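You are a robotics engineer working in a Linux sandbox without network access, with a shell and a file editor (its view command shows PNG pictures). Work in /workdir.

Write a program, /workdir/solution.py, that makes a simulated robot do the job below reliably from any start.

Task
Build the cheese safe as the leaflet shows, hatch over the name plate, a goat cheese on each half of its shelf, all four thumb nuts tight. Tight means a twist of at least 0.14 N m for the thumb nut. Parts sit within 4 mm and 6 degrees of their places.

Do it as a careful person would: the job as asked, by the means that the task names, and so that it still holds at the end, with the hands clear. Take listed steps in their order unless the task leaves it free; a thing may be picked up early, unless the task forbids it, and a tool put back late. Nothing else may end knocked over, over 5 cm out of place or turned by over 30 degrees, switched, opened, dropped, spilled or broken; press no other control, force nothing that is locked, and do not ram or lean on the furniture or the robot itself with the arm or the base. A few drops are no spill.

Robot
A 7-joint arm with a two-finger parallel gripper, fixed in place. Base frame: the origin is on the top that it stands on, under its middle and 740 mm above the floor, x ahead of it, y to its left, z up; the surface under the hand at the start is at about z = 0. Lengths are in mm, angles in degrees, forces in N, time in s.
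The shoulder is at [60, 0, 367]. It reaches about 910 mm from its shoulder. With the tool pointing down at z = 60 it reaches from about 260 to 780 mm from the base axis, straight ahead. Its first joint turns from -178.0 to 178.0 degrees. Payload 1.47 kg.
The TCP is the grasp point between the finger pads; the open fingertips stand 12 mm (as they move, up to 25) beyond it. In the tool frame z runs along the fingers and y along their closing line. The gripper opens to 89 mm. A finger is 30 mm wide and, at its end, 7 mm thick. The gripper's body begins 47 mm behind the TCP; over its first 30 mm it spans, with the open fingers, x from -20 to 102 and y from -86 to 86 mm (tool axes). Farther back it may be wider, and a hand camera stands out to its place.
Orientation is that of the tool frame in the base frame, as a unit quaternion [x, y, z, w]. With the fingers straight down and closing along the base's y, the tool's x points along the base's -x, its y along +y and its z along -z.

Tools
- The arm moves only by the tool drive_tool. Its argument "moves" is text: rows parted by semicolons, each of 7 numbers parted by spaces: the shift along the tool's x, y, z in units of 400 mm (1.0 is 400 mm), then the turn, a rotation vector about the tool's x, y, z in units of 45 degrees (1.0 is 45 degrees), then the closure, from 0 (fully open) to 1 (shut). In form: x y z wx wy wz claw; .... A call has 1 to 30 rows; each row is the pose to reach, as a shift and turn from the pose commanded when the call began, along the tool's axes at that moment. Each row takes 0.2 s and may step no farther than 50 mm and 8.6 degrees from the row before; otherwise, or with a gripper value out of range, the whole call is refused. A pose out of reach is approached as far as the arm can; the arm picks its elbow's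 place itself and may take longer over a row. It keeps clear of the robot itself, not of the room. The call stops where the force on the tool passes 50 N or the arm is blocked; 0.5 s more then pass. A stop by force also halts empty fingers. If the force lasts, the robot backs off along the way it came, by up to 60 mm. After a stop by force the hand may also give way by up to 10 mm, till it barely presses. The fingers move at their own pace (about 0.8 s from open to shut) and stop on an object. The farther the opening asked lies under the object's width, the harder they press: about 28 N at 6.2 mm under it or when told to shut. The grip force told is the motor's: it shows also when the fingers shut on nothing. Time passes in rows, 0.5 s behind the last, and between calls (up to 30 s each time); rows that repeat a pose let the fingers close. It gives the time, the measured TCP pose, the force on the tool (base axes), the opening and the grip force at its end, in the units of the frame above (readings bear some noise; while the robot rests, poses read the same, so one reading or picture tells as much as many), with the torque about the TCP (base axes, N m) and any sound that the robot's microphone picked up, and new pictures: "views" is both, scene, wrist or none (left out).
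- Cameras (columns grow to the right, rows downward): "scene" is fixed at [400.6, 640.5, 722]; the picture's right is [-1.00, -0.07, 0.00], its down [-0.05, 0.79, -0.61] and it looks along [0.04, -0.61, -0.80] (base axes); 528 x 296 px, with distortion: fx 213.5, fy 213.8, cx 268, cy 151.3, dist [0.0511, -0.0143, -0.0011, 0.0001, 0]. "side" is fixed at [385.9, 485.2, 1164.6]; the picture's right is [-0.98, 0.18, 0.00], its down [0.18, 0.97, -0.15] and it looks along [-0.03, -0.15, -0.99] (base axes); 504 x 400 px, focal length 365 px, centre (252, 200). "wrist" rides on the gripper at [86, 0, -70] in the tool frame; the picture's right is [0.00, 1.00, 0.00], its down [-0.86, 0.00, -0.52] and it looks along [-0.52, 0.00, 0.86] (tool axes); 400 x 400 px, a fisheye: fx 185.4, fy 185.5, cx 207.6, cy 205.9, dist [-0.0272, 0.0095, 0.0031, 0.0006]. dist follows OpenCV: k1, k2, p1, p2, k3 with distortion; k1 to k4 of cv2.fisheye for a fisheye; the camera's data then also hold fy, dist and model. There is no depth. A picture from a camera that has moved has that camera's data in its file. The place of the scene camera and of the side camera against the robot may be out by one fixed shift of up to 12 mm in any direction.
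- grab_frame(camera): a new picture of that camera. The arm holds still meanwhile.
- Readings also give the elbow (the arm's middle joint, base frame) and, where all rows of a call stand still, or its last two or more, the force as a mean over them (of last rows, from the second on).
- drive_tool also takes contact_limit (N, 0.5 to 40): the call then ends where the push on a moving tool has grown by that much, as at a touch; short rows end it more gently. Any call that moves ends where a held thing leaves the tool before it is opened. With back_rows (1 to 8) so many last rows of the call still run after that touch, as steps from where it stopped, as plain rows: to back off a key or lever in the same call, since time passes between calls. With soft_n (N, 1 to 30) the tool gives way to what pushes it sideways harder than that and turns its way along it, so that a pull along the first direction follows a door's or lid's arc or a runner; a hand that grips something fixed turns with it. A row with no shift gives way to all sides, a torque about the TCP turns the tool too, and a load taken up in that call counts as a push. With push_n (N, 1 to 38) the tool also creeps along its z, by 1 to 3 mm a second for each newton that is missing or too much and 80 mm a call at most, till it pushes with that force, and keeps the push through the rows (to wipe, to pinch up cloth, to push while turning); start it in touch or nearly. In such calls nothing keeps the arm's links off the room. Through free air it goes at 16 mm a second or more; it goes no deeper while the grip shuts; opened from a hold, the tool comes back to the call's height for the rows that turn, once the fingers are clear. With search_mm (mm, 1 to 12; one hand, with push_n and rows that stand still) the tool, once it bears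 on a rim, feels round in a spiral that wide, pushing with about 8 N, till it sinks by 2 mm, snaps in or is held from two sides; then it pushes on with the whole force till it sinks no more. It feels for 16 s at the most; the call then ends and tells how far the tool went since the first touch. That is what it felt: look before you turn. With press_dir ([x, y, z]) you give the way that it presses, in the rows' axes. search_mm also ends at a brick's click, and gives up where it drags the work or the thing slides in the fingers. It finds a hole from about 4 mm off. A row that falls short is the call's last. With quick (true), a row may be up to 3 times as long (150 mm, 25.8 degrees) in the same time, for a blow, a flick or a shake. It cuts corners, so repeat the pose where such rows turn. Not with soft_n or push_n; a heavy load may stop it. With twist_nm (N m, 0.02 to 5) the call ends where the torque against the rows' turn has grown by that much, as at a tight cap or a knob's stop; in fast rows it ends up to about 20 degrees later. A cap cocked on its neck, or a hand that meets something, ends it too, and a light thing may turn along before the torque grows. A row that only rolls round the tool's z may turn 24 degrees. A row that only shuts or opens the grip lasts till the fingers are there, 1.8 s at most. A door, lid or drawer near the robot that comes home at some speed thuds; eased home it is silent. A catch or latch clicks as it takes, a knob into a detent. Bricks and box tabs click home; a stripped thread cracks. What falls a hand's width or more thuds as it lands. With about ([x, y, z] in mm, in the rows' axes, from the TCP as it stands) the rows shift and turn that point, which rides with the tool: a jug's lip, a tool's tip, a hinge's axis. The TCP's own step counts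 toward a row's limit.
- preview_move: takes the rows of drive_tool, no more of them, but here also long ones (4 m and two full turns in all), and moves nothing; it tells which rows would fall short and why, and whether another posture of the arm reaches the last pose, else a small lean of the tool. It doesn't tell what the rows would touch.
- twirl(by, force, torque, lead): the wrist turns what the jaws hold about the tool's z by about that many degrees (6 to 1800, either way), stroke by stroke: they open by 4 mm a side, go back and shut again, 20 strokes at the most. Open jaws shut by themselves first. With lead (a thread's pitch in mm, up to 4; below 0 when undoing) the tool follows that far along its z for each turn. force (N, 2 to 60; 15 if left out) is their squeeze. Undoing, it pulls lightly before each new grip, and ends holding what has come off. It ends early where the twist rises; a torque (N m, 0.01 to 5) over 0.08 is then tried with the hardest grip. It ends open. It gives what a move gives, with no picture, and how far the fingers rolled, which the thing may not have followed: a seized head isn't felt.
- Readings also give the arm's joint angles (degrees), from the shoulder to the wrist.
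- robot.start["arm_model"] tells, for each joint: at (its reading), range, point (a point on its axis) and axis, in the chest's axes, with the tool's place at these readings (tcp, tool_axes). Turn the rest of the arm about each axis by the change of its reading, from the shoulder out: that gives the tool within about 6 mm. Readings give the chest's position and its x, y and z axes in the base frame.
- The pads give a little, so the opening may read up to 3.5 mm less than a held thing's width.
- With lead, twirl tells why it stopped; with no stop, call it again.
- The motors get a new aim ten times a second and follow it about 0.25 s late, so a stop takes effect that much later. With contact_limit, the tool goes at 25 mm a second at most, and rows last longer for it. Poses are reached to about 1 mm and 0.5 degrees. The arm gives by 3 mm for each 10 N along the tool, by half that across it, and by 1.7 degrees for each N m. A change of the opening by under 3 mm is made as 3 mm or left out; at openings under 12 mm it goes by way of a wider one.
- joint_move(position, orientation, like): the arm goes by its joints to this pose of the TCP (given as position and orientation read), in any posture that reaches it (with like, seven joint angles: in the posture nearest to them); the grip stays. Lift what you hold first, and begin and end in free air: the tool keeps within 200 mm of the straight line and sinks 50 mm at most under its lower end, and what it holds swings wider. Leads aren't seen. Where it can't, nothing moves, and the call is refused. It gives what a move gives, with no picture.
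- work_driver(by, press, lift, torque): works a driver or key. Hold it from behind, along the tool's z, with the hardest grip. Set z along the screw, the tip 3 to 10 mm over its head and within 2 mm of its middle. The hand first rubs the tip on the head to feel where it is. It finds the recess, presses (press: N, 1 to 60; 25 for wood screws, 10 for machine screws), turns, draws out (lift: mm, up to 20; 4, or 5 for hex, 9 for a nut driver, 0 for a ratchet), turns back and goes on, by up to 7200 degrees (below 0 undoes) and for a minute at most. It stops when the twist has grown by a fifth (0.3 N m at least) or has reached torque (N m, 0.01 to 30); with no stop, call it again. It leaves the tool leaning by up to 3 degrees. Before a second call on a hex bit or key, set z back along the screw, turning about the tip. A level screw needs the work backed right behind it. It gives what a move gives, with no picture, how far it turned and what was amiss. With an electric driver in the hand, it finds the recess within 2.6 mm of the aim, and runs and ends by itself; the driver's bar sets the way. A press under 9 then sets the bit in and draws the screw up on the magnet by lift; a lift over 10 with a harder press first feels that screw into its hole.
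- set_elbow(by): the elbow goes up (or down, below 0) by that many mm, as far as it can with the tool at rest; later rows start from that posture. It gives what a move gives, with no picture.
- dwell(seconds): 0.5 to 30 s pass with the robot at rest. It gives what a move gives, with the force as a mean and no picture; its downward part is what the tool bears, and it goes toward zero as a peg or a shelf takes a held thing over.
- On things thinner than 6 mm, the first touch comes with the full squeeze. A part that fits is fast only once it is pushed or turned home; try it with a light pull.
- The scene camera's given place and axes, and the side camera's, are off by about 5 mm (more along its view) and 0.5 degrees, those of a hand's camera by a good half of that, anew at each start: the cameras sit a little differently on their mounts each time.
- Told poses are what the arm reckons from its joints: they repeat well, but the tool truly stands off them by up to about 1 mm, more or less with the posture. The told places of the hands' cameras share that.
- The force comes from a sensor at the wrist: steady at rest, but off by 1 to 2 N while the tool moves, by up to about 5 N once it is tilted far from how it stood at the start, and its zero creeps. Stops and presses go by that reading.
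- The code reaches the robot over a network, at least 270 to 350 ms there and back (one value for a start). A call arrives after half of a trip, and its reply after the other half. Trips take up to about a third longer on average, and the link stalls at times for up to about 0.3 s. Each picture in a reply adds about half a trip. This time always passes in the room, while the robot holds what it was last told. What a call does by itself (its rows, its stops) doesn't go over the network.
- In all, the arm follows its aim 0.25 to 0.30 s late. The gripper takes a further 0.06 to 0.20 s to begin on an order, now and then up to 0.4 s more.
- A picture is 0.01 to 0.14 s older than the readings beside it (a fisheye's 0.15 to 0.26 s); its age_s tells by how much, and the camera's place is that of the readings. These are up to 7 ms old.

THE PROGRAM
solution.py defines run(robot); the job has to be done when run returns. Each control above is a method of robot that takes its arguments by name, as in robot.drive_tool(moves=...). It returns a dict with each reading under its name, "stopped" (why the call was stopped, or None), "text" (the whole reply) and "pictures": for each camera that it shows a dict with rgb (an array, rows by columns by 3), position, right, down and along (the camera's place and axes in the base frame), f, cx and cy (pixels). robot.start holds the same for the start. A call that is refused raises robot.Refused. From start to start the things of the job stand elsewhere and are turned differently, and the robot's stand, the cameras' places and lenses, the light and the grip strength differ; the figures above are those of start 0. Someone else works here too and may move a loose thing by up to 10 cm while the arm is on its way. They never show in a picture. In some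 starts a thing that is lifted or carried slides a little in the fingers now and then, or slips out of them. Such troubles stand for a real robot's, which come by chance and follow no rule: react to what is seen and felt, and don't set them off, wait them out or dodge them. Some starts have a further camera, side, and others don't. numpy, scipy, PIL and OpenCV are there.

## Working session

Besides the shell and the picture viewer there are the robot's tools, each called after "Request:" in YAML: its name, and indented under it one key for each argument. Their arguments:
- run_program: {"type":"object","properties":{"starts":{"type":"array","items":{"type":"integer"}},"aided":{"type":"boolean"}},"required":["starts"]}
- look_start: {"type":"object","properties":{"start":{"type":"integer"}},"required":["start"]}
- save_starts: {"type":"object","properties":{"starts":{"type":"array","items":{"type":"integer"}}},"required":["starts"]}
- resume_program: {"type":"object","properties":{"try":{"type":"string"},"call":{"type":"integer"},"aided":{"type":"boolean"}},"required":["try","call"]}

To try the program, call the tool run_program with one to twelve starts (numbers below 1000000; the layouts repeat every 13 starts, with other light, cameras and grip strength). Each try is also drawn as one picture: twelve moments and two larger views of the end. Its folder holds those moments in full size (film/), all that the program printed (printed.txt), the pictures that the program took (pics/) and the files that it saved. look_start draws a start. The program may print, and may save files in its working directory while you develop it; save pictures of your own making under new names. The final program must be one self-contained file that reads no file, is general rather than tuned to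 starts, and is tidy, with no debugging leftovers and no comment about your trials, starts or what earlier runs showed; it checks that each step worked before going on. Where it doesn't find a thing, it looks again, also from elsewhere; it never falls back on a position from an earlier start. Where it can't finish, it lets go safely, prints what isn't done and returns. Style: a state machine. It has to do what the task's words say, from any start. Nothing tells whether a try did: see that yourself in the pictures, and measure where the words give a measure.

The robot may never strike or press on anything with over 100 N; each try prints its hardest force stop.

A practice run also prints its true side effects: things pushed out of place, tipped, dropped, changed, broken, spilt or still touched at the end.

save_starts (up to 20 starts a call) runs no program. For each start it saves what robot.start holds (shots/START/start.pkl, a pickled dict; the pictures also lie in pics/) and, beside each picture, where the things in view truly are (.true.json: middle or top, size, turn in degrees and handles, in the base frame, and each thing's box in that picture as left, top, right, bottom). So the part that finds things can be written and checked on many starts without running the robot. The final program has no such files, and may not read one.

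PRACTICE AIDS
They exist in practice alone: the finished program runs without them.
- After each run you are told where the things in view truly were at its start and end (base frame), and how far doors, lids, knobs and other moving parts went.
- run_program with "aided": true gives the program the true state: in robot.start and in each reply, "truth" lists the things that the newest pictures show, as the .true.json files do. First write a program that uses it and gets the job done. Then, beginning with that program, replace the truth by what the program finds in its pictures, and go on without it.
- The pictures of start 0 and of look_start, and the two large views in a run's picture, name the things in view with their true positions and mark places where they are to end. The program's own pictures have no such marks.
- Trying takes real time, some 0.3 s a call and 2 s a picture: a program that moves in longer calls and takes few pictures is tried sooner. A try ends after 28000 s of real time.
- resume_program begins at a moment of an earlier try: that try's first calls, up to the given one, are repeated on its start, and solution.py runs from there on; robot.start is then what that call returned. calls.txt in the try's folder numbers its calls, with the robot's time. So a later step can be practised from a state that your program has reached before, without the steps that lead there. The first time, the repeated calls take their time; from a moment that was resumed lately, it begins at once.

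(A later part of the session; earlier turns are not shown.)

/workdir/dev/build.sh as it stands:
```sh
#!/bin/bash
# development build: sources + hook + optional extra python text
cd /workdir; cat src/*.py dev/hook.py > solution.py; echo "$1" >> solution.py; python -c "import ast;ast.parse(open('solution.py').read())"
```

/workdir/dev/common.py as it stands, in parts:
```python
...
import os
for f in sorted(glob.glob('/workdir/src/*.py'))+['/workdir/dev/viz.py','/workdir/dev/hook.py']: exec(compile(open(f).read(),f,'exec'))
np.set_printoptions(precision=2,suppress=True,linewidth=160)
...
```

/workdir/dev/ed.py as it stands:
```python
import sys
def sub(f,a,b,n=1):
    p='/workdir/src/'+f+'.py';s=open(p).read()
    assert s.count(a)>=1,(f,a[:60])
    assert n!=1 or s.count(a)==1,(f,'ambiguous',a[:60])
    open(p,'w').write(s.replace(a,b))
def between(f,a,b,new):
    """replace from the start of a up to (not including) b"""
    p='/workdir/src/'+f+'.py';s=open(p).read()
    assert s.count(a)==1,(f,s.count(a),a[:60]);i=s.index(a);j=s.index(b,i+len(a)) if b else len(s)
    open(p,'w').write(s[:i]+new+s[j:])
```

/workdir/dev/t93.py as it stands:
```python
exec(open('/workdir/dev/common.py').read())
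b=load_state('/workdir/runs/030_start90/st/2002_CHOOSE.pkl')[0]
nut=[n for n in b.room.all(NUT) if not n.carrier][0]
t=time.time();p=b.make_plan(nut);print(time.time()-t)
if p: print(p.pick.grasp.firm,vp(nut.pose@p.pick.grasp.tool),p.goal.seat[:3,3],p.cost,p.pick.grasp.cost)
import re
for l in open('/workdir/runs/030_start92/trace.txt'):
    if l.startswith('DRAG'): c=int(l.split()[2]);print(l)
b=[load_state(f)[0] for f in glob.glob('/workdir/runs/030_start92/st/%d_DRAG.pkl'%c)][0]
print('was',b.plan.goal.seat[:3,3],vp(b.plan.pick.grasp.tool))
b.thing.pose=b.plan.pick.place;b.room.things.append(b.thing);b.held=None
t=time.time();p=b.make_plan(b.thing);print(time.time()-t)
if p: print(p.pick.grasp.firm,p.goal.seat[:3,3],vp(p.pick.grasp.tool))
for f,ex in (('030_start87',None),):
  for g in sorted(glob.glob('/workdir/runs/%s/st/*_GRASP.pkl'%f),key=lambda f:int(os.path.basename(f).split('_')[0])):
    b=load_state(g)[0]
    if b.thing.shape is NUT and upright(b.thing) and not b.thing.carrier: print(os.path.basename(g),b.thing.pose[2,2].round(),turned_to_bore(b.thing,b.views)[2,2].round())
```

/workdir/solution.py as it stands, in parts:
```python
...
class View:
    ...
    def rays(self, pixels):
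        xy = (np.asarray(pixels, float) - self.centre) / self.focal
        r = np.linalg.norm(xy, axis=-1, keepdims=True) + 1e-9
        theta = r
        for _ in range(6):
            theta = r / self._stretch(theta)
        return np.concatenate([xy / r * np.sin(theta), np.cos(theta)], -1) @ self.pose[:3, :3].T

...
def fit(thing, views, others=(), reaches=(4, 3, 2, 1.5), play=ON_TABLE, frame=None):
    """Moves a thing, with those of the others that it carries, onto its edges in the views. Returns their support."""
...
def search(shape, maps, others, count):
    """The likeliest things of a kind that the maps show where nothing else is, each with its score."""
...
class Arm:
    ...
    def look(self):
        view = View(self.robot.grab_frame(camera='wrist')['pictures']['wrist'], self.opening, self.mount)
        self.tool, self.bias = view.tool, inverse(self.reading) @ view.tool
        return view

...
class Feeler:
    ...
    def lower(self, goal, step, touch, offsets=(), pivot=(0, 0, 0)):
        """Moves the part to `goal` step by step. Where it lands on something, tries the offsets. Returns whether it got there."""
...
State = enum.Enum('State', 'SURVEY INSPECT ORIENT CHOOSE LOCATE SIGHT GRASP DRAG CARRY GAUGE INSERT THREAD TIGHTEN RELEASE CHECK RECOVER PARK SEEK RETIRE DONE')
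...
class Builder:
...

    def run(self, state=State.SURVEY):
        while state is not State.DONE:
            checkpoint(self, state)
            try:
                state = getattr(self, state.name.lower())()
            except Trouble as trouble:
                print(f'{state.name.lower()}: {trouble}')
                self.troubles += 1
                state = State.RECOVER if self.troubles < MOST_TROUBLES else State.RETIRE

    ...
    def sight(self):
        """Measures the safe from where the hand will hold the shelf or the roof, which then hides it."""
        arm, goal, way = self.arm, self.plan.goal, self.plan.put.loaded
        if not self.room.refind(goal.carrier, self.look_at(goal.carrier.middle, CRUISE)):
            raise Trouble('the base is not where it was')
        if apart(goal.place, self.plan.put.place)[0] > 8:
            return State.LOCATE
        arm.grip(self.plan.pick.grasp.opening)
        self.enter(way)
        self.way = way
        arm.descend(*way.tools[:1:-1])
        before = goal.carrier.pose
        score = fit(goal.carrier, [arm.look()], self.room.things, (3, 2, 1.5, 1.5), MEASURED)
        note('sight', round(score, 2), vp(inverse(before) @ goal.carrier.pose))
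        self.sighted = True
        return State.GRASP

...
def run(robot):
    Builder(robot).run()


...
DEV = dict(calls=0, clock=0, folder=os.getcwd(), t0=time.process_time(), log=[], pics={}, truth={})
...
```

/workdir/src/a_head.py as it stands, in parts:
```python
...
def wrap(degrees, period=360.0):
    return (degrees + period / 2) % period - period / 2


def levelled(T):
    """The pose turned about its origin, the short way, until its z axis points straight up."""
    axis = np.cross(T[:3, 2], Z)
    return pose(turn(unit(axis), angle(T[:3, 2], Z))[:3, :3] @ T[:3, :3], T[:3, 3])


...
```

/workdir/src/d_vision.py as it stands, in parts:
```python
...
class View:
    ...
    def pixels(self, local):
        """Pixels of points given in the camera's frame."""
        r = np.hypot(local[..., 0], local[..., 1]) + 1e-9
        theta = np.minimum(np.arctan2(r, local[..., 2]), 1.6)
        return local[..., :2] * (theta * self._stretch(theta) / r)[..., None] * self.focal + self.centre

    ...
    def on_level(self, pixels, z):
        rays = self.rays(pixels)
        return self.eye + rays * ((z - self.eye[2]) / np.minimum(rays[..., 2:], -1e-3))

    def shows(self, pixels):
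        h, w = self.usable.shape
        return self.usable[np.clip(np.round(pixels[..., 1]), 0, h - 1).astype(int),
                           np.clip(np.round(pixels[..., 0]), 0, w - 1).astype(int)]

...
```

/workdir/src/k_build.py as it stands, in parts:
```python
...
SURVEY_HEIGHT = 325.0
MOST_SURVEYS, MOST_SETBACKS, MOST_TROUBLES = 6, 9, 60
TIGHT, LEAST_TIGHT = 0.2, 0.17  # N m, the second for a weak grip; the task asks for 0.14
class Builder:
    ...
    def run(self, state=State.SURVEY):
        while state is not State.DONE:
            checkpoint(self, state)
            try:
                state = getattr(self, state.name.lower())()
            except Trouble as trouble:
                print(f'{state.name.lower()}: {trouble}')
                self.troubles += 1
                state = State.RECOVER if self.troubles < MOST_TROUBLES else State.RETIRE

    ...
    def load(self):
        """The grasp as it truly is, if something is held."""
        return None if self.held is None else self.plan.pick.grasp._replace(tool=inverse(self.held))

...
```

```bash
cd /workdir; cat src/h_robot.py src/j_seat.py; head -5 runs/030_start80/calls.txt | cut -c1-200; ls runs/030_start80; du -sh runs; df -h /workdir | tail -1
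```

```text
# ---------------------------------------------------------------- driving the robot

FULLY_OPEN = 88.9
GIVE = np.r_[0.15, 0.15, 0.3, np.radians([1.7] * 3)]  # how the tool gives, along its axes, for a N or a N m


class Arm:
    """The robot's controls in terms of poses. `tool` is the commanded pose, reckoned as the camera's told place is."""

    def __init__(self, robot):
        self.robot, self.kinematics = robot, Kinematics(robot.start)
        self.mount, self.bias = np.eye(4), np.eye(4)
        self._read(robot.start)
        self.tool, self.asked = self.reading, self.opening

    def _read(self, reply):
        self.reading = pose(Rotation.from_quat(reply['orientation']).as_matrix(), reply['position'])
        self.posture = np.array(reply['joint angles'], float)
        self.wrench = np.r_[reply['force'], reply['wrist_torque']]
        self.opening, self.squeeze, self.stopped = reply['opening'], reply['finger_force'], reply.get('stopped')
        self.mean_force, self.rolled = reply.get('mean force', reply['force']), reply.get('fingers rolled', 0)

    @property
    def measured(self):
        return self.reading @ self.bias

    def _call(self, control, target=None, **arguments):
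        """Runs a control that is to bring the tool to the target. Returns whether it did."""
        try:
            reply = control(**arguments)
        except self.robot.Refused as refusal:
            raise Trouble(f'a move was refused: {refusal}') from refusal
        self._read(reply)
        arrived = target is not None and not self.stopped and all(np.less(apart(self.measured, target), (8, 4)))
        self.tool = target if arrived else self.measured
        return arrived

    def attempt(self, *targets, step=25.0, **options):
        """Moves the tool straight through the targets, in rows of `step` at most. Returns whether it got there."""
        rows, last = [], self.tool
        for target in targets:
            distance, turning = apart(last, target)
            n = max(1, math.ceil(distance / step - 0.01), math.ceil(turning / min(6, step)))
            rows += [blend(last, target, (i + 1) / n) for i in range(n)]
            last = target
        closure = np.clip(1 - self.asked / FULLY_OPEN, 0, 1)
        for batch in (rows[i:i + 30] for i in range(0, len(rows), 30)):
            twists = [untwist(inverse(self.tool) @ row) / np.repeat([400, math.pi / 4], 3) for row in batch]
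            moves = '; '.join(' '.join(f'{value:.6f}' for value in (*row, closure)) for row in twists)
            if not self._call(self.robot.drive_tool, batch[-1], moves=moves, **options):
                return False
        return True

    def move(self, *targets, **options):
        if not self.attempt(*targets, **options):
            raise Trouble(self.stopped) if self.stopped else OutOfReach('the arm fell short')

    def descend(self, *targets):
        """Moves down among the things, ready to stop at a touch."""
        self.move(*targets, step=12, contact_limit=10)

    def roll(self, degrees):
        self.move(*(self.tool @ turn(Z, degrees * share) for share in (0.25, 0.5, 0.75, 1)))

    def grip(self, opening):
        self.asked, tool = opening, self.tool
        if not self.attempt(tool):  # a squeeze that eases can be taken for a loss of the load
            self.move(tool)

    def feel(self):
        """Reads the force anew, as a mean at rest."""
        self.move(self.tool)
        self.wrench = np.r_[self.mean_force, self.wrench[3:]]

    def swing(self, postures):
        """Turns the joints through the postures, in legs so short that the tool's path is the planned one.
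        Returns whether the arm has kept to them."""
        for a, b in zip(postures, postures[1:]):
            stops = np.linspace(a, b, 1 + math.ceil((np.abs(b - a) / (45, 30, 45, 35, 60, 45, 120)).max()))
            for before, after in itertools.pairwise(stops):
                tools = self.kinematics.chain(np.linspace(before, after, 7))[0]
                try:
                    arrived = self._call(self.robot.joint_move, tools[-1], position=tools[-1, :3, 3].tolist(), like=after.tolist(),
                                         orientation=Rotation.from_matrix(tools[-1, :3, :3]).as_quat().tolist())
                except Trouble:
                    note('refused', before.round(), after.round())
                    arrived = self.attempt(*tools[1:])
                if self.stopped:
                    raise Trouble(self.stopped)
                if not arrived or np.abs(self.posture - after).max() > 25:
                    note('astray', arrived, self.posture, after.round())
                    return False
        return True

    def twirl(self, **arguments):
        self._call(self.robot.twirl, **arguments)
        self.asked = self.opening

    def look(self):
        view = View(self.robot.grab_frame(camera='wrist')['pictures']['wrist'], self.opening, self.mount)
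        self.tool, self.bias = view.tool, inverse(self.reading) @ view.tool
        return view

    def deflection(self, wrench):
        """The twist by which the tool gives to a force and a torque, these in the room's axes."""
        return GIVE * (wrench.reshape(2, 3) @ self.tool[:3, :3]).ravel()


def lattice(pitches, reaches):
    """Offsets (x, y, yaw) on a grid with these pitches, nearest first, within an ellipsoid with these half axes."""
    axes = [np.arange(-int(reach / pitch), int(reach / pitch) + 1) * pitch for pitch, reach in zip(pitches, reaches)]
    spots = np.array(list(itertools.product(*axes)))
    away = np.linalg.norm(spots / np.maximum(reaches, 1e-6), axis=1)
    return [flat(*spots[i]) for i in np.argsort(away, kind='stable')[1:] if away[i] <= 1.01]


class Feeler:
    """Lowers a held part by touch. The part is told to be at `place @ offset @ part`, where `offset` is found on the way."""

    def __init__(self, arm, held, place):
        self.arm, self.held, self.place, self.zero = arm, held, place, None
        self.offset, self.part = LEVEL, inverse(place) @ arm.tool @ held
        self.tare()

    def tare(self):
        self.arm.feel()
        self.zero = self.arm.wrench

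    def bears(self, touch):
        """Whether the part is pushed up with that force; a near thing is read a second time."""
        if touch < self.force[2] < touch + 0.6:
            self.arm.feel()
        return self.force[2] > touch

    @property
    def force(self):
        """The force on the part, in the axes of its place."""
        return (self.arm.wrench - self.zero)[:3] @ self.place[:3, :3]

    @property
    def height(self):
        """How high the part truly is over its place."""
        return (self.offset @ self.part)[2, 3] + GIVE[2] * self.force[2]

    def go(self, *parts, offset=None, **options):
        self.offset, self.part = self.offset if offset is None else offset, parts[-1]
        self.arm.move(*(self.place @ self.offset @ part @ inverse(self.held) for part in parts), **options)

    def relax(self):
        """Lets the offset follow the forces from the side."""
        wrench = (self.arm.wrench - self.zero) * (1, 1, 0, 1, 1, 1)
        wrench -= np.clip(wrench, *np.outer((-1, 1), np.repeat([0.3, 0.06], 3)))
        eased = self.arm.tool @ twist(self.arm.deflection(wrench))
        self.offset = inverse(self.place) @ eased @ self.held @ inverse(self.part)

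    def lower(self, goal, step, touch, offsets=(), pivot=(0, 0, 0)):
        """Moves the part to `goal` step by step. Where it lands on something, tries the offsets. Returns whether it got there."""
        start, corners = self.part, np.array([[-LONG, 0, 0], [LONG, 0, 0]])
        n = max(1, math.ceil(np.abs(apply(goal, corners) - apply(start, corners))[:, 2].max() / step))
        for i in range(1, n + 1):
            self.relax()
            self.go(blend(start, goal, i / n), **({'step': 5, 'contact_limit': touch} if step > 5 else {'step': 2}))
            if self.bears(touch) and not self._search(offsets, pivot, touch):
                return False
        return True

    def _search(self, offsets, pivot, touch):
        landed, origin, lift = self.part, self.offset, shift(z=0.5 * self.force[2] + 0.8)
        deeper = shift(z=min(0, 0.3 * (self.force[2] - touch) - 0.45)) @ landed
        for offset in offsets:
            here, there = inverse(about(pivot, offset) @ origin) @ self.offset, about(pivot, offset) @ origin
            self.go(here @ lift @ landed, here @ lift @ landed, lift @ landed, lift @ landed, deeper, offset=there)
            if self.force[2] < 0.8 * touch:
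                return True
        return False

    def nudge(self, direction, farthest, step, touch, back):
        """Shifts the part sideways till it bears on something, then back by `back`."""
        for _ in range(math.ceil(farthest / step)):
            self.go(self.part, offset=shift(*step * direction) @ self.offset)
            if -self.force @ direction > touch:
                break
        self.relax()
        self.go(self.part, offset=shift(*-back * direction) @ self.offset)

    def screw(self, degrees, push):
        """Turns the part clockwise while it bears down lightly."""
        n = math.ceil(degrees / 45)
        for _ in range(n):
            self.relax()
            sink = np.clip(GIVE[2] * (push - self.force[2]), -1, 1) + PITCH * degrees / n / 360
            self.go(shift(z=-sink) @ self.part @ turn(Z, -degrees / n))

    def regrip(self, degrees):
        """Opens the jaws a little, rolls them back round the part and shuts them again."""
        self.unload()
        self.arm.grip(self.arm.opening + 5)
        self.go(*(self.part @ turn(Z, degrees * share) for share in (0.25, 0.5, 0.75, 1)))
        self.arm.grip(0)

    def is_fast(self):
        """Whether the part withstands a light pull."""
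        part, slack = self.part, GIVE[2] * self.force[2]
        for lift in (1.0, 1.9, 2.8, 3.7):
            self.go(shift(z=slack + lift) @ part)
            fast = self.force[2] < -1.5
            if fast:
                break
        note('pull', lift, self.force[2])
        self.go(part)
        return fast

    def unload(self):
        self.relax()
        self.go(shift(z=GIVE[2] * max(self.force[2] - 0.5, 0)) @ self.part)


# ---------------------------------------------------------------- joints made by touch

HOVER = 9.0  # how high a part waits over the first thing that it could meet
# and how much higher for the parts that may have slid in the fingers without the camera telling
UNSEEN_SLIDE = {NUT: 11.0, CHEESE: 11.0, LONG_SCREEN: 24.0, SHORT_SCREEN: 24.0, HATCH: 24.0}


def come_to_rest(feeler, touch=3.0, tolerance=2.6):
    """Lowers the part until it is borne. Returns whether that is at the height of its place."""
    borne = not feeler.lower(shift(z=-tolerance - 4), 1.2, touch)
    note('rest', borne, round(feeler.height, 1), feeler.force.round(1))
    return borne and feeler.height < tolerance


def seat_post(feeler, entry):
    """Over the rod and into the socket. The post is left to the outside of its play, which gives the panels more room."""
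    if not (feeler.lower(shift(z=entry - 9), 2.6, 7, lattice((2.5, 2.5, 1), (6, 6, 0))) and feeler.lower(shift(z=8.5), 25, 12)
            and feeler.lower(shift(z=2), 1.3, 2.5, lattice((0.8, 0.8, 2), (1.7, 1.7, 6.5)))):
        return False
    feeler.nudge(-unit(X + Y), 3.5, 1.2, 1.2, 0)
    return come_to_rest(feeler)


def gauge_panel(feeler, shape, gripped, outward, aside, level):
    """Touches a level surface beside the panel's way with each lower corner.
    Returns how the panel sits in the fingers, if that is no longer as it was `gripped`."""
    hover, half, touches = feeler.part, shape.high[0], []
    beside = shift(y=aside) @ hover
    feeler.go(beside, step=6)
    for side in (1, -1):
        corner = (side * half, 0, 0)
        touching = shift(side * outward, aside, level) @ about(corner, turn(Y, side * math.degrees(8 / half)))
        feeler.go(shift(z=UNSEEN_SLIDE[shape]) @ touching, step=6)
        feeler.tare()
        if feeler.lower(shift(z=-14) @ touching, 1.3, 0.7):
            raise Trouble('the panel does not touch where it should')
        touches.append((inverse(feeler.place) @ feeler.arm.measured, corner))
        feeler.go(shift(z=UNSEEN_SLIDE[shape] + 4) @ touching, step=6)
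    feeler.go(beside, hover, offset=LEVEL, step=6)
    held = gripped
    for _ in range(4):
        sags = [apply(tool @ held, corner)[2] - level for tool, corner in touches]
        pad, pitch = apply(inverse(held), (0, 0, 14)), (sags[0] - sags[1]) / (2 * half)
        held = held @ shift(z=-np.mean(sags) - pitch * pad[0]) @ about(pad, turn(Y, math.degrees(pitch)))
    note('gauge', vp(inverse(gripped) @ held))
    return held if np.any(np.greater(apart(gripped, held), (3.2, 1.3))) else gripped


def seat_panel(feeler, entry, half, start, slant, inward, drop):
    """The lower corner on the camera's side goes into its groove, `inward` of its place, and on to the groove's bottom.
    Then the other corner, which was `slant` higher, comes down. With a `drop`, the panel is left to slide that far by itself."""
    lead = np.sign(apply(inverse(feeler.held), CAMERA[:3, 3])[0])
    corner, sway = (lead * half, 0, 0), math.degrees(0.7 / (2 * half))
    slanted = about(corner, turn(Y, lead * math.degrees(slant / (2 * half))))
    feeler.go(shift(z=start + 4) @ slanted, offset=shift(-lead * inward), step=6)
    feeler.tare()
    if not feeler.lower(shift(z=entry - 5) @ slanted, 1, 0.9, lattice((1.8, 0.7, 1), (3.7, 2.9, 0))):
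        return False
    feeler.nudge(lead * X, 8, 1.0, 0.9, 0.2)
    return (feeler.lower(shift(z=entry - 5), 1.3, 0.9, lattice((0.6, 1, sway), (1.3, 0, 5.2 * sway)), corner)
            and feeler.lower(shift(z=entry - 10), 2, 2, lattice((0.6, 1, sway), (1.3, 0, 3.2 * sway)), corner)
            and feeler.lower(shift(z=max(drop, 5)), 13, 12) and (drop > 0 or come_to_rest(feeler, feeler.force[2] + 6, 5)))


def seat_plate(feeler, entry):
    """The shelf between the posts, or the roof onto the rods."""
    return (feeler.lower(shift(z=entry - 6), 1, 1.0, lattice((0.8, 0.8, 0.45), (2.5, 2.5, 1.4)))
            and feeler.lower(shift(z=3), 11, 9) and come_to_rest(feeler, max(4.0, feeler.force[2] + 2)))


def start_nut(feeler, back, ahead):
    """Onto the tip of the rod and round by most of a turn, in as few strokes as the hand's room to roll `back` and `ahead` allows.
    Returns whether the thread has taken."""
    first = feeler.part
    for offset in [LEVEL] + lattice((1.8, 1.8, 1), (2.6, 2.6, 0)):
        if feeler.is_fast():
            return True
        height = feeler.part[2, 3] + 4
        rolls = np.linspace(0 if offset is LEVEL else -ahead, back, 5)
        feeler.go(shift(z=4) @ feeler.part)
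        feeler.go(*(pose((first @ turn(Z, roll))[:3, :3], (0, 0, height)) for roll in rolls), offset=offset)
        feeler.tare()
        landed = not feeler.lower(shift(z=-height - 3) @ feeler.part, 1.2, 2.5)
        note('nut at', landed, round(feeler.height, 2), feeler.force, offset[:2, 3], feeler.offset[:2, 3], back, ahead)
        for stroke in range(math.ceil(280 / max(back + ahead, 20)) if landed else 0):
            if stroke:
                feeler.regrip(back + ahead)
            feeler.screw(back + ahead, 3)
    return feeler.is_fast()


def seat(feeler, shape, goal):
    """Brings the held part from its hover to rest at the goal. Returns whether it is there."""
    if shape is CHEESE:
        feeler.lower(shift(z=-1.5), 1.5, 0.6)
        return feeler.height < 15
    if not goal.carrier:  # a firm push stands a screen squarely on its edge
        return come_to_rest(feeler, 8.0 if shape in RACKED else 1.0, 14 if shape in UNSEEN_SLIDE else 6)
    if shape is POST:
        return seat_post(feeler, goal.entry)
    if shape in (SHELF, ROOF):
        return seat_plate(feeler, goal.entry)
    if shape is HATCH and goal.job:
        return seat_panel(feeler, SOCKET_FLOOR + POST_HEIGHT - DECK, LONG, goal.entry, 6.5, 0.8, goal.drop)
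    return seat_panel(feeler, goal.entry, shape.high[0], goal.entry, 12, 2, goal.drop)


1 0.9 s drive_tool
2 2.4 s drive_tool
3 4.0 s joint_move
4 5.3 s joint_move
5 7.3 s joint_move
calls.txt
film
film.png
log.pkl
pics
printed.txt
solution.py
st
tag_x1798589990092139107_19421
trace.txt
3.5G	runs
/dev/vda        252G  5.1G   77G   7% /
```

```bash
cd /workdir; cat > dev/final.py <<'EOF'
# clean build: the sources without the development calls
import glob,re,ast,sys
text=''.join(open(f).read() for f in sorted(glob.glob('/workdir/src/*.py')))
lines=[l for l in text.split('\n') if not re.match(r'\s*(note\(|checkpoint\(|before = goal\.carrier\.pose$)',l)]
text='\n'.join(lines)
text=text.replace("        score = fit(goal.carrier, [arm.look()]","        fit(goal.carrier, [arm.look()]")
text=text.replace("    def run(self, state=State.SURVEY):\n","    def run(self):\n        state = State.SURVEY\n")
text=text.rstrip('\n')+'\n'
tree=ast.parse(text)
assert not re.search(r'\b(note|checkpoint|vp|DEV|pickle|open)\(',text)
# names that are never defined or never used
import builtins
stored={n.id for n in ast.walk(tree) if isinstance(n,ast.Name) and not isinstance(n.ctx,ast.Load)}
defs={n.name for n in ast.walk(tree) if isinstance(n,(ast.FunctionDef,ast.ClassDef))}
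args={n.arg for n in ast.walk(tree) if isinstance(n,ast.arg)}|{n.name for n in ast.walk(tree) if isinstance(n,ast.ExceptHandler)}
imps={(a.asname or a.name) for n in ast.walk(tree) if isinstance(n,(ast.Import,ast.ImportFrom)) for a in n.names}
loads={n.id for n in ast.walk(tree) if isinstance(n,ast.Name) and isinstance(n.ctx,ast.Load)}
attrs={n.attr for n in ast.walk(tree) if isinstance(n,ast.Attribute) and isinstance(n.ctx,ast.Load)}
print('undefined',loads-stored-defs-args-imps-set(dir(builtins)))
states=set(re.search(r"'State', '([^']*)'",text)[1].lower().split())
print('unused',(stored|defs|imps)-loads-attrs-states-{'_','__init__'})
print('unused attributes',{n.attr for n in ast.walk(tree) if isinstance(n,ast.Attribute) and isinstance(n.ctx,ast.Store)}-attrs)
for f in ast.walk(tree):
    if isinstance(f,ast.FunctionDef):
        s={n.id for n in ast.walk(f) if isinstance(n,ast.Name) and isinstance(n.ctx,ast.Store)}|{a.arg for a in f.args.args};l={n.id for n in ast.walk(f) if isinstance(n,ast.Name) and isinstance(n.ctx,ast.Load)}
        if s-l-{'_','self'}: print(f.name,s-l-{'_','self'})
open(sys.argv[1] if len(sys.argv)>1 else '/workdir/solution.py','w').write(text)
print(len(text.split('\n')),'lines, longest',max(map(len,text.split('\n'))))
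EOF
python dev/final.py /tmp/clean.py; grep -n -B12 -A6 "hatch does not go in" runs/030_start89/trace.txt | cut -c1-140
```

```text
undefined set()
unused {'brassy', 'on_level', 'wrap', 'pale'}
unused attributes {'index'}
2569 lines, longest 160
517-  [1968] refind rack 0.79 (361.1 276.2 14.5) (0.5 0.2)
518-  [1968] plan hatch hatch cost 1.0 (0 0 184 0 180 0) (367 -22 26)
519-GRASP call 1968 t 4037 cpu 215
520-  [1973] last look 0.91 (0.3 0.2)
521-  [1976] grip 10.3 24.6 (-0.4 -0.1 -0.1 -0.01 -0.07 -0.01)
522-CARRY call 1978 t 4061 cpu 215
523-  [1981] carrier 0.7 (-0.32 -1.62 -0.71 -0.01 -0.03 -0.04)
524-  [1983] carrier 0.68 (0.42 0.85 -0.41 -0.03 0.02 -0.09)
525-GAUGE call 1984 t 4070 cpu 215
526-  [2032] gauge (1.26 -0 -0.13 0 -0.42 -0)
527-INSERT call 2032 t 4128 cpu 216
528-  [2152] seat False height 142.5 (-1.04 -2.55 0.06 -0.11 -0.53 0) (-2.7 0.2 4)
529:insert: the hatch does not go in
530-RECOVER call 2152 t 4318 cpu 216
531-CARRY call 2155 t 4325 cpu 216
532-  [2157] carrier 0.74 (-0.17 -0.4 -0.37 0.04 0.02 0.1)
533-  [2159] carrier 0.73 (-0.34 0.33 -0.38 -0.06 0 -0.11)
534-GAUGE call 2160 t 4330 cpu 217
535-  [2207] gauge (4.12 -0 -0.32 0 -1.39 0)
536-  [2207] drop 0
537-INSERT call 2207 t 4388 cpu 217
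538-  [2298] seat False height 145.0 (4.6 -5.01 0.04 -0.27 -0.28 0) (-3.5 -0.5 5.9)
539:insert: the hatch does not go in
540-RECOVER call 2298 t 4523 cpu 217
541-CARRY call 2301 t 4530 cpu 217
542-  [2303] carrier 0.71 (-0.65 -0.23 -0.53 -0.06 0.07 -0.05)
543-  [2305] carrier 0.74 (0.57 0.47 -0.29 0.03 0.03 0.06)
544-GAUGE call 2306 t 4535 cpu 218
545-  [2354] gauge (4 0 0.53 -0 -1.35 0)
```

```bash
cd /workdir; grep -n "brassy\|on_level\|def wrap\|pale\|\.index" src/*.py | cut -c1-170; for f in runs/0{28,29,30}_*/trace.txt; do awk -v f=$f '/plan hatch hatch/{h=1} h&&/ seat /{print substr(f,6,12), $0} h&&/gauge \(/{print substr(f,6,12), $0}' $f; done | cut -c1-120; cat /tmp/d1.txt /tmp/d2.txt
```

```text
src/a_head.py:94:def wrap(degrees, period=360.0):
src/c_parts.py:86:    s, neck, rim = Shape('nut', 2.5, 'brassy'), 11.5, NUT_HEIGHT - 1
src/c_parts.py:98:    s = Shape('cheese', 4, 'pale')
src/d_vision.py:33:    def pale(self):
src/d_vision.py:40:    def brassy(self):
src/d_vision.py:98:    def on_level(self, pixels, z):
src/d_vision.py:188:        self.view, self.index, self.local, self.pixels = view, index, local[index], pixels[index]
src/i_room.py:161:    """How much more like a pale plate the middle of the base's -y side looks than that of its +y side."""
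029_start81/   [2015] gauge (-0.01 -0 -0.94 -0 0 0)
029_start81/   [2096] seat True height 2.6 (-0.2 0.83 0.04 0.08 0.37 -0.51) (-1.5 -0.8 7.5)
030_start80/   [2027] gauge (1.38 0 -1.66 -0 -0.48 0)
030_start80/   [2115] seat True height 2.4 (0.8 1.27 0.02 0.23 0.59 0.01) (1.7 -0.2 6.7)
030_start83/   [2086] gauge (1.61 0 -0.59 0 -0.56 -0)
030_start83/   [2170] seat True height 2.4 (1.36 -0.22 0.07 0.08 0.29 0.07) (3.4 2.6 10.6)
030_start84/   [2065] gauge (-0.94 -0 -1.2 0 0.33 0)
030_start84/   [2156] seat True height 1.8 (-2.52 0.77 0.04 0.17 -0.37 -0.32) (1.1 1.7 8.5)
030_start86/   [2004] gauge (-1.78 0 -0.12 -0 0.62 0)
030_start86/   [2089] seat True height 1.6 (-1.12 -1.34 0.05 -0.1 -0.18 0.08) (-0.8 3 8)
030_start88/   [2281] gauge (-1.1 0 0.1 -0 0.37 -0)
030_start88/   [2360] seat True height -1.0 (0.35 -0.24 0.1 -0.05 -0.44 0) (-1.1 1.1 7)
030_start89/   [2032] gauge (1.26 -0 -0.13 0 -0.42 -0)
030_start89/   [2152] seat False height 142.5 (-1.04 -2.55 0.06 -0.11 -0.53 0) (-2.7 0.2 4)
030_start89/   [2207] gauge (4.12 -0 -0.32 0 -1.39 0)
030_start89/   [2298] seat False height 145.0 (4.6 -5.01 0.04 -0.27 -0.28 0) (-3.5 -0.5 5.9)
030_start89/   [2354] gauge (4 0 0.53 -0 -1.35 0)
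030_start89/   [2444] seat True height 1.8 (1.72 1.76 0.04 0.12 -0.54 -0.08) (1.2 -3.3 8.6)awk: fatal: cannot open file `runs/028_*/trace.txt' for reading: No such file or directory
```

```bash
cd /workdir; grep -n -B14 -A32 "shelf does not go in" runs/030_start88/trace.txt | cut -c1-130; grep -n -B6 -A3 "no part" runs/030_start88/trace.txt | cut -c1-130;  cat /tmp/d1.txt /tmp/d2.txt
```

```text
307-SIGHT call 929 t 1552 cpu 123
308-  [936] refind base 0.81 (430 62.4 94.9) (0.4 0.2)
309-  [941] sight 0.75 (-0.3 -0.07 -0.46 0.03 0.17 -0.1)
310-GRASP call 941 t 1574 cpu 124
311-  [948] last look 0.85 (0.3 0.3)
312-  [951] grip 12 24.6 (0 0.1 0.1 -0.02 0 0.01)
313-CARRY call 953 t 1605 cpu 124
314-  [957] in hand 0.77 (-0.82 -0.36 3.24 -0.25 0.64 -0.12) 12 (0.77 0.77 0.53 0.77 0.77 0.77 0.57 0.45 0.32)
315-  [957] carrier 0.79 (-0.22 -0.26 -0.16 -0.05 -0.06 -0.03)
316-  [959] in hand 0.78 (-0.78 -0.39 3.19 -0.23 0.73 -0.1) 12 (0.77 0.78 0.77 0.78 0.78 0.78 0.62 0.4 0.31)
317-  [959] carrier 0.78 (0.13 -0.21 0.26 0.03 -0.06 0.11)
318-INSERT call 960 t 1617 cpu 125
319-  [986] rest True 3.1 (0.5 0.5 7.3)
320-  [986] seat False height 3.1 (-0.2 0.54 0.02 0.73 0.03 -0) (0.5 0.5 7.3)
321:insert: the shelf does not go in
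322-RECOVER call 986 t 1647 cpu 125
323-CARRY call 989 t 1655 cpu 125
324-  [991] in hand 0.72 (-1.68 -0.37 9.6 -0.26 1.66 -0.16) 12 (0.51 0.57 0.46 0.72 0.72 0.56 0.53 0.44 0.72)
325-  [991] carrier 0.79 (0.04 0.06 0.12 -0.04 0.02 -0.05)
326-  [991] drop 0
327-CARRY call 991 t 1656 cpu 125
328-  [993] in hand 0.72 (-1.58 -0.28 9.58 -0.28 1.56 -0.19) 12 (0.71 0.71 0.72 0.71 0.71 0.71 0.3 0.41 0.28)
329-  [993] carrier 0.78 (0.04 -0.03 -0.44 0.01 0.02 0.07)
330-  [995] in hand 0.77 (-1.51 -0.29 9.43 -0.2 1.61 -0.15) 12 (0.77 0.76 0.76 0.76 0.25 0.77 0.26 0.34 0.32)
331-  [995] carrier 0.78 (0.09 0.05 0.48 0.01 -0.08 -0.04)
332-INSERT call 996 t 1664 cpu 126
333-  [1026] rest True -2.8 (-0.2 -0.5 5.6)
334-  [1026] seat True height -2.8 (-0.05 0.28 0 0.15 0.07 -0) (-0.2 -0.5 5.6)
335-RELEASE call 1027 t 1700 cpu 126
336-CHECK call 1029 t 1703 cpu 126
337-  [1030] placed shelf 0.78 (0.19 0.21 -1.6 -0.16 0.38 0.14)
338-CHOOSE call 1030 t 1703 cpu 126
339-LOCATE call 1030 t 1703 cpu 128
340-  [1036] refind cheese 0.82 (566.1 325.4 14.9) (0.3 0.6)
341-  [1036] plan cheese right cheese cost 2.8 (-0 0 27.21 155.88 90 0) (432 107 99)
342-GRASP call 1036 t 1714 cpu 130
343-  [1040] last look 0.82 (0.9 3.9)
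344-  [1044] soft 50.4 50.4 0
345-  [1046] soft 49.7 49.6 0.3
346-  [1048] soft 49 49.6 0
347-  [1050] stopped drive_tool stopped in row 1: the held thing left the tool; the commanded pose is now the measured one
348-  [1051] soft 48.3 49.1 2.9
349-  [1051] grip 49.1 2.9 (0 -0.2 1 -0.03 -0.04 0)
350-CARRY call 1053 t 1751 cpu 130
351-  [1056] carrier 0.77 (-0.66 -0.38 0.01 -0.15 0.35 0.03)
352-  [1058] carrier 0.72 (0.52 0.09 -1.02 -0.06 -0.09 0.04)
353-INSERT call 1059 t 1763 cpu 131
202-  [410] seat True height -2.2 (-1.51 -1.45 -0.01 0.12 0.33 0) (-0.1 -0.2 3.8)
203-RELEASE call 411 t 792 cpu 69
204-CHECK call 413 t 796 cpu 69
205-  [414] grooves (1 1.72 -0.65 0)
206-  [414] placed post 0.78 (-0.06 -0.18 0.25 -0.16 0.08 0.74)
207-CHOOSE call 414 t 796 cpu 69
208:no part of this step can be taken
209-SURVEY call 414 t 796 cpu 71
210-  [475] leads post ((0.6 (695 -419 13)) (0.46 (189 443 14)) (0.64 (813 -342 14)) (0.43 (806 -311 13)) (0.86 (461 -181 72)) (0.
211-INSPECT call 475 t 872 cpu 90
```

```bash
cd /workdir; sed -n 90,98p src/a_head.py; sed -n 95,104p src/d_vision.py; sed -n 186,189p src/d_vision.py; grep -ln "on_level\|wrap(" dev/*.py | tr '\n' ' '; grep -n "wrap(\|on_level(" src/*.py
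```

```text
def angle(a, b):
    return math.degrees(math.acos(np.clip(unit(a) @ unit(b), -1, 1)))


def wrap(degrees, period=360.0):
    return (degrees + period / 2) % period - period / 2


def levelled(T):
            theta = r / self._stretch(theta)
        return np.concatenate([xy / r * np.sin(theta), np.cos(theta)], -1) @ self.pose[:3, :3].T

    def on_level(self, pixels, z):
        rays = self.rays(pixels)
        return self.eye + rays * ((z - self.eye[2]) / np.minimum(rays[..., 2:], -1e-3))

    def shows(self, pixels):
        h, w = self.usable.shape
        return self.usable[np.clip(np.round(pixels[..., 1]), 0, h - 1).astype(int),
        keep = (span > 0.8) & (inside != 0)
        index, along, span, inside = index[keep], unit(along[keep]), span[keep], inside[keep]
        self.view, self.index, self.local, self.pixels = view, index, local[index], pixels[index]
        self.normal = along[:, ::-1] * (1, -1) * inside[:, None]
dev/dims3.py dev/dims4.py dev/t13.py dev/t15.py dev/t16.py src/a_head.py:94:def wrap(degrees, period=360.0):
src/d_vision.py:98:    def on_level(self, pixels, z):
```

```bash
cd /workdir; cat > /tmp/e4.py <<'EOF'
exec(open('/workdir/dev/ed.py').read())
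between('a_head','def wrap(','def levelled(','')
between('d_vision','    def on_level(','    def shows(','')
sub('d_vision','self.view, self.index, self.local, self.pixels = view, index, local[index], pixels[index]','self.view, self.local, self.pixels = view, local[index], pixels[index]')
sub('h_robot',"self.mean_force, self.rolled = reply.get('mean force', reply['force']), reply.get('fingers rolled', 0)","self.mean_force, self.rolled, self.clock = reply.get('mean force', reply['force']), reply.get('fingers rolled', 0), reply['clock']")
sub('k_build','MOST_SURVEYS, MOST_SETBACKS, MOST_TROUBLES = 6, 9, 60','MOST_SURVEYS, MOST_SETBACKS, MOST_TROUBLES, MOST_SECONDS = 6, 9, 60, 6500')
sub('k_build','State.RECOVER if self.troubles < MOST_TROUBLES else','State.RECOVER if self.troubles < MOST_TROUBLES and self.arm.clock < MOST_SECONDS else')
EOF
python /tmp/e4.py; python dev/final.py /tmp/clean.py; python - <<'EOF'
import pickle,glob
L=pickle.load(open('/workdir/runs/030_start80/log.pkl','rb'))[0]
from collections import Counter
print(Counter((n,'clock' in d) for c,n,k,d in L if isinstance(d,dict)))
print('clock' in pickle.load(open(glob.glob('/workdir/shots/*/start.pkl')[0],'rb')))
EOF
grep -n "\.index\b" dev/*.py | head -3; sleep 420; cat /tmp/d1.txt /tmp/d2.txt
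```

```text
undefined set()
unused {'pale', 'rays', 'brassy'}
unused attributes set()
2561 lines, longest 160
Counter({('drive_tool', True): 1594, ('joint_move', True): 290, ('grab_frame', False): 222, ('twirl', True): 14})
True
dev/dimfit.py:19:                    if k in alt: J[:,o+j]=(((alt[k][0].edges(eye)[m.index]-m.local)/alt[k][1])*rt[:,:3]).sum(1)
dev/dims2.py:28:                    if k in alt: J[:,o+j]=(((alt[k][0].edges(eye)[m.index]-m.local)/alt[k][1])*rt[:,:3]).sum(1)
dev/ed.py:10:    assert s.count(a)==1,(f,s.count(a),a[:60]);i=s.index(a);j=s.index(b,i+len(a)) if b else len(s)
1 cpu 301 >post6.2 >nut7.8 >post4.7 post1.1 post2.1 >post3.8 post2.7 >post3.4 post9.1 shor2.9 shor6.8 long5.9 shel1.9 chee3.8 chee4.2 shor0.7 shor1.8 >long1.5 long1.9 roof1.5 >nut4.3 >nut6.8 nut0.9 cent295 roll335 >nut4.3 >nut6.8 nut1.4 cent295 roll330 >nut4.5 nut2.0 cent295 roll330 >nut4.1 >nut4.1 nut5.2 cent295 roll30 hatc1.4 LEFT []
0 cpu 91 post8.7 post3.6 post5.2 post1.2 shor2.3 shor3.1 long3.3 shel6.0 chee3.1 chee2.2 shor0.4 shor0.8 >long2.5 long2.4 roof0.0 >nut4.7 nut0.6 cent270 roll335 >nut4.0 nut0.6 cent235 roll330 >nut4.6 nut0.5 cent270 roll335 >nut5.3 nut1.5 cent290 roll330 hatc2.8 LEFT []
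2 cpu 104 post1.9 post1.1 post1.1 post1.7 shor2.2 shor2.7 long3.1 shel2.5 chee1.7 chee1.8 shor0.3 shor0.5 >long2.2 long1.1 roof0.0 >nut4.3 >nut7.1 nut0.5 cent290 roll330 >nut4.2 >nut6.0 nut0.5 cent290 roll330 >nut5.4 nut0.7 cent290 roll330 >nut5.5 nut1.0 cent170 roll330 hatc1.3 LEFT []
3 cpu 165 post1.1 post1.5 post3.2 >post3.0 post4.6 shor2.5 shor6.6 long3.1 shel1.2 chee3.4 chee3.0 shor0.3 shor1.5 >long1.9 long1.4 roof0.5 >nut4.9 nut0.7 cent275 roll335 >nut4.4 nut1.0 cent275 roll330 >nut4.6 nut2.1 cent275 roll335 >nut4.9 nut4.9 cent170 roll115 hatc1.9 LEFT []
5 cpu 112 post3.7 post3.8 post2.9 >post4.2 post1.1 shor2.4 shor4.6 long3.4 shel1.8 chee2.5 chee2.2 shor0.6 shor1.3 >long1.7 long0.2 roof0.0 >nut4.5 >nut4.9 nut0.6 cent235 roll330 >nut4.3 nut0.6 cent265 roll335 >nut5.0 nut0.6 cent245 roll330 >nut3.9 nut1.9 cent175 roll330 hatc1.3 LEFT []
```

```bash
cd /workdir; grep -n "rays\|_stretch" src/*.py | cut -c1-140; sed -n 78,98p src/d_vision.py; sleep 480; tail -n +2 /tmp/d1.txt; tail -n +5 /tmp/d2.txt
```

```text
src/d_vision.py:77:    def _stretch(self, theta):
src/d_vision.py:85:        return local[..., :2] * (theta * self._stretch(theta) / r)[..., None] * self.focal + self.centre
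src/d_vision.py:90:    def rays(self, pixels):
src/d_vision.py:95:            theta = r / self._stretch(theta)
src/e_find.py:13:        points = np.stack(np.broadcast_arrays(self.origin[0] + coarse, self.origin[1] + coarse[:, None], z), -1)
        t = theta * theta
        return 1 + t * (self.lens[0] + t * (self.lens[1] + t * (self.lens[2] + t * self.lens[3])))

    def pixels(self, local):
        """Pixels of points given in the camera's frame."""
        r = np.hypot(local[..., 0], local[..., 1]) + 1e-9
        theta = np.minimum(np.arctan2(r, local[..., 2]), 1.6)
        return local[..., :2] * (theta * self._stretch(theta) / r)[..., None] * self.focal + self.centre

    def project(self, points):
        return self.pixels(apply(inverse(self.pose), points))

    def rays(self, pixels):
        xy = (np.asarray(pixels, float) - self.centre) / self.focal
        r = np.linalg.norm(xy, axis=-1, keepdims=True) + 1e-9
        theta = r
        for _ in range(6):
            theta = r / self._stretch(theta)
        return np.concatenate([xy / r * np.sin(theta), np.cos(theta)], -1) @ self.pose[:3, :3].T

    def shows(self, pixels):
4 cpu 225 post5.6 post2.3 post4.0 post1.4 shor2.2 shor2.4 long3.0 >shel6.5 shel1.1 chee2.4 chee3.2 shor0.4 shor0.4 >long1.5 long1.9 roof0.0 >nut4.1 >nut6.4 nut1.4 cent95 roll330 >nut4.8 >nut6.3 nut1.4 cent65 roll335 >nut4.7 >nut6.3 nut1.4 cent65 roll335 >nut4.6 >nut4.7 nut1.4 cent65 roll330 hatc1.3 LEFT []
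6 cpu 99 post1.1 post1.6 >post4.8 post1.1 >post1.6 post1.5 shor2.0 shor2.3 long2.9 shel2.7 chee2.1 chee1.7 shor0.2 shor0.2 >long1.7 long0.2 roof0.2 >nut5.1 nut0.6 cent245 roll330 >nut6.5 nut0.6 cent270 roll330 >nut3.9 nut0.5 cent275 roll330 >nut9.2 nut2.9 cent245 roll335 hatc1.3 LEFT []
8 cpu 118 post1.1 post1.2 post1.3 post2.9 shor2.3 shor2.7 long3.7 >shel6.9 shel2.9 chee2.0 chee2.3 shor0.3 shor0.3 >long1.5 long0.9 roof0.3 >nut4.6 nut0.5 cent270 roll330 >nut4.2 nut0.8 cent215 roll330 >nut4.4 >nut3.9 nut0.9 cent280 roll330 >nut5.0 nut2.2 cent280 roll335 hatc1.3 LEFT []
10 cpu 131 post1.1 post1.1 post1.3 post2.4 shor2.3 shor4.4 long3.5 >shel6.0 shel0.8 chee2.7 chee2.5 shor0.4 shor0.5 >long2.2 long0.5 roof0.8 >nut5.2 >nut4.0 nut0.9 cent275 roll330 >nut4.2 >nut4.9 nut0.8 cent295 roll330 >nut3.9 nut0.9 cent305 roll330 >nut4.8 nut1.0 cent295 roll335 hatc1.2 LEFT []
7 cpu 150 post3.5 post1.4 >post2.0 post1.5 >post2.5 post1.6 shor2.1 shor2.5 long3.0 >shel4.3 shel1.9 chee2.5 chee2.4 shor0.2 shor0.4 >long1.5 long0.2 roof0.0 >nut3.6 >nut5.0 nut0.6 cent235 roll330 >nut3.8 >nut5.3 nut0.6 cent265 roll330 >nut4.3 nut0.5 cent280 roll330 >nut4.9 nut0.9 cent175 roll330 hatc1.3 LEFT []
9 cpu 107 post3.6 post3.1 post2.0 post2.5 shor2.1 shor2.4 long3.0 >shel6.5 shel0.6 chee2.9 chee2.1 shor0.3 shor0.4 >long1.3 long0.4 roof0.4 >nut4.2 nut1.1 cent75 roll335 >nut4.0 nut1.1 cent75 roll330 >nut5.0 nut1.2 cent75 roll330 >nut4.3 >nut6.5 nut1.1 cent75 roll330 hatc1.3 LEFT []
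11 cpu 104 post2.6 post1.1 post1.2 post2.6 shor2.2 shor2.5 long2.9 >shel3.6 shel1.5 chee1.9 chee1.7 shor0.3 shor0.4 >long1.5 long0.2 roof0.0 >nut5.4 nut0.5 cent290 roll330 >nut3.5 >nut5.6 nut0.7 cent320 roll330 >nut3.9 nut0.5 cent280 roll330 >nut3.9 nut2.2 cent170 roll330 hatc1.0 LEFT []
```

```bash
cd /workdir; cat > /tmp/e5.py <<'EOF'
exec(open('/workdir/dev/ed.py').read())
between('d_vision','    def rays(','    def shows(','')
EOF
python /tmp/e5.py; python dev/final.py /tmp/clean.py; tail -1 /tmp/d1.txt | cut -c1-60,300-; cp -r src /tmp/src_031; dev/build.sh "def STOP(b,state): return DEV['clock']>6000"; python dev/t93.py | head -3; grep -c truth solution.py
```

```text
undefined set()
unused {'pale', 'brassy'}
unused attributes set()
2553 lines, longest 160
10 cpu 131 post1.1 post1.1 post1.3 post2.4 shor2.3 shor4.4 l
14.63424277305603
False [ 460.95 -178.97   30.83 -159.04   61.52   28.04] [ 95.75 -20.86   0.  ] 5.593869667074344 1.5957446808510638
DRAG call 167 t 299 cpu 62
1
```

```bash
cd /workdir; grep -n truth solution.py | cut -c1-160; sleep 20; tail -1 /tmp/d1.txt | cut -c1-30,280-; pgrep -f dry.py
```

```text
2585:DEV = dict(calls=0, clock=0, folder=os.getcwd(), t0=time.process_time(), log=[], pics={}, truth={})
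12 cpu 132 post2.7 post1.1 pos0 hatc1.3 LEFT []
```

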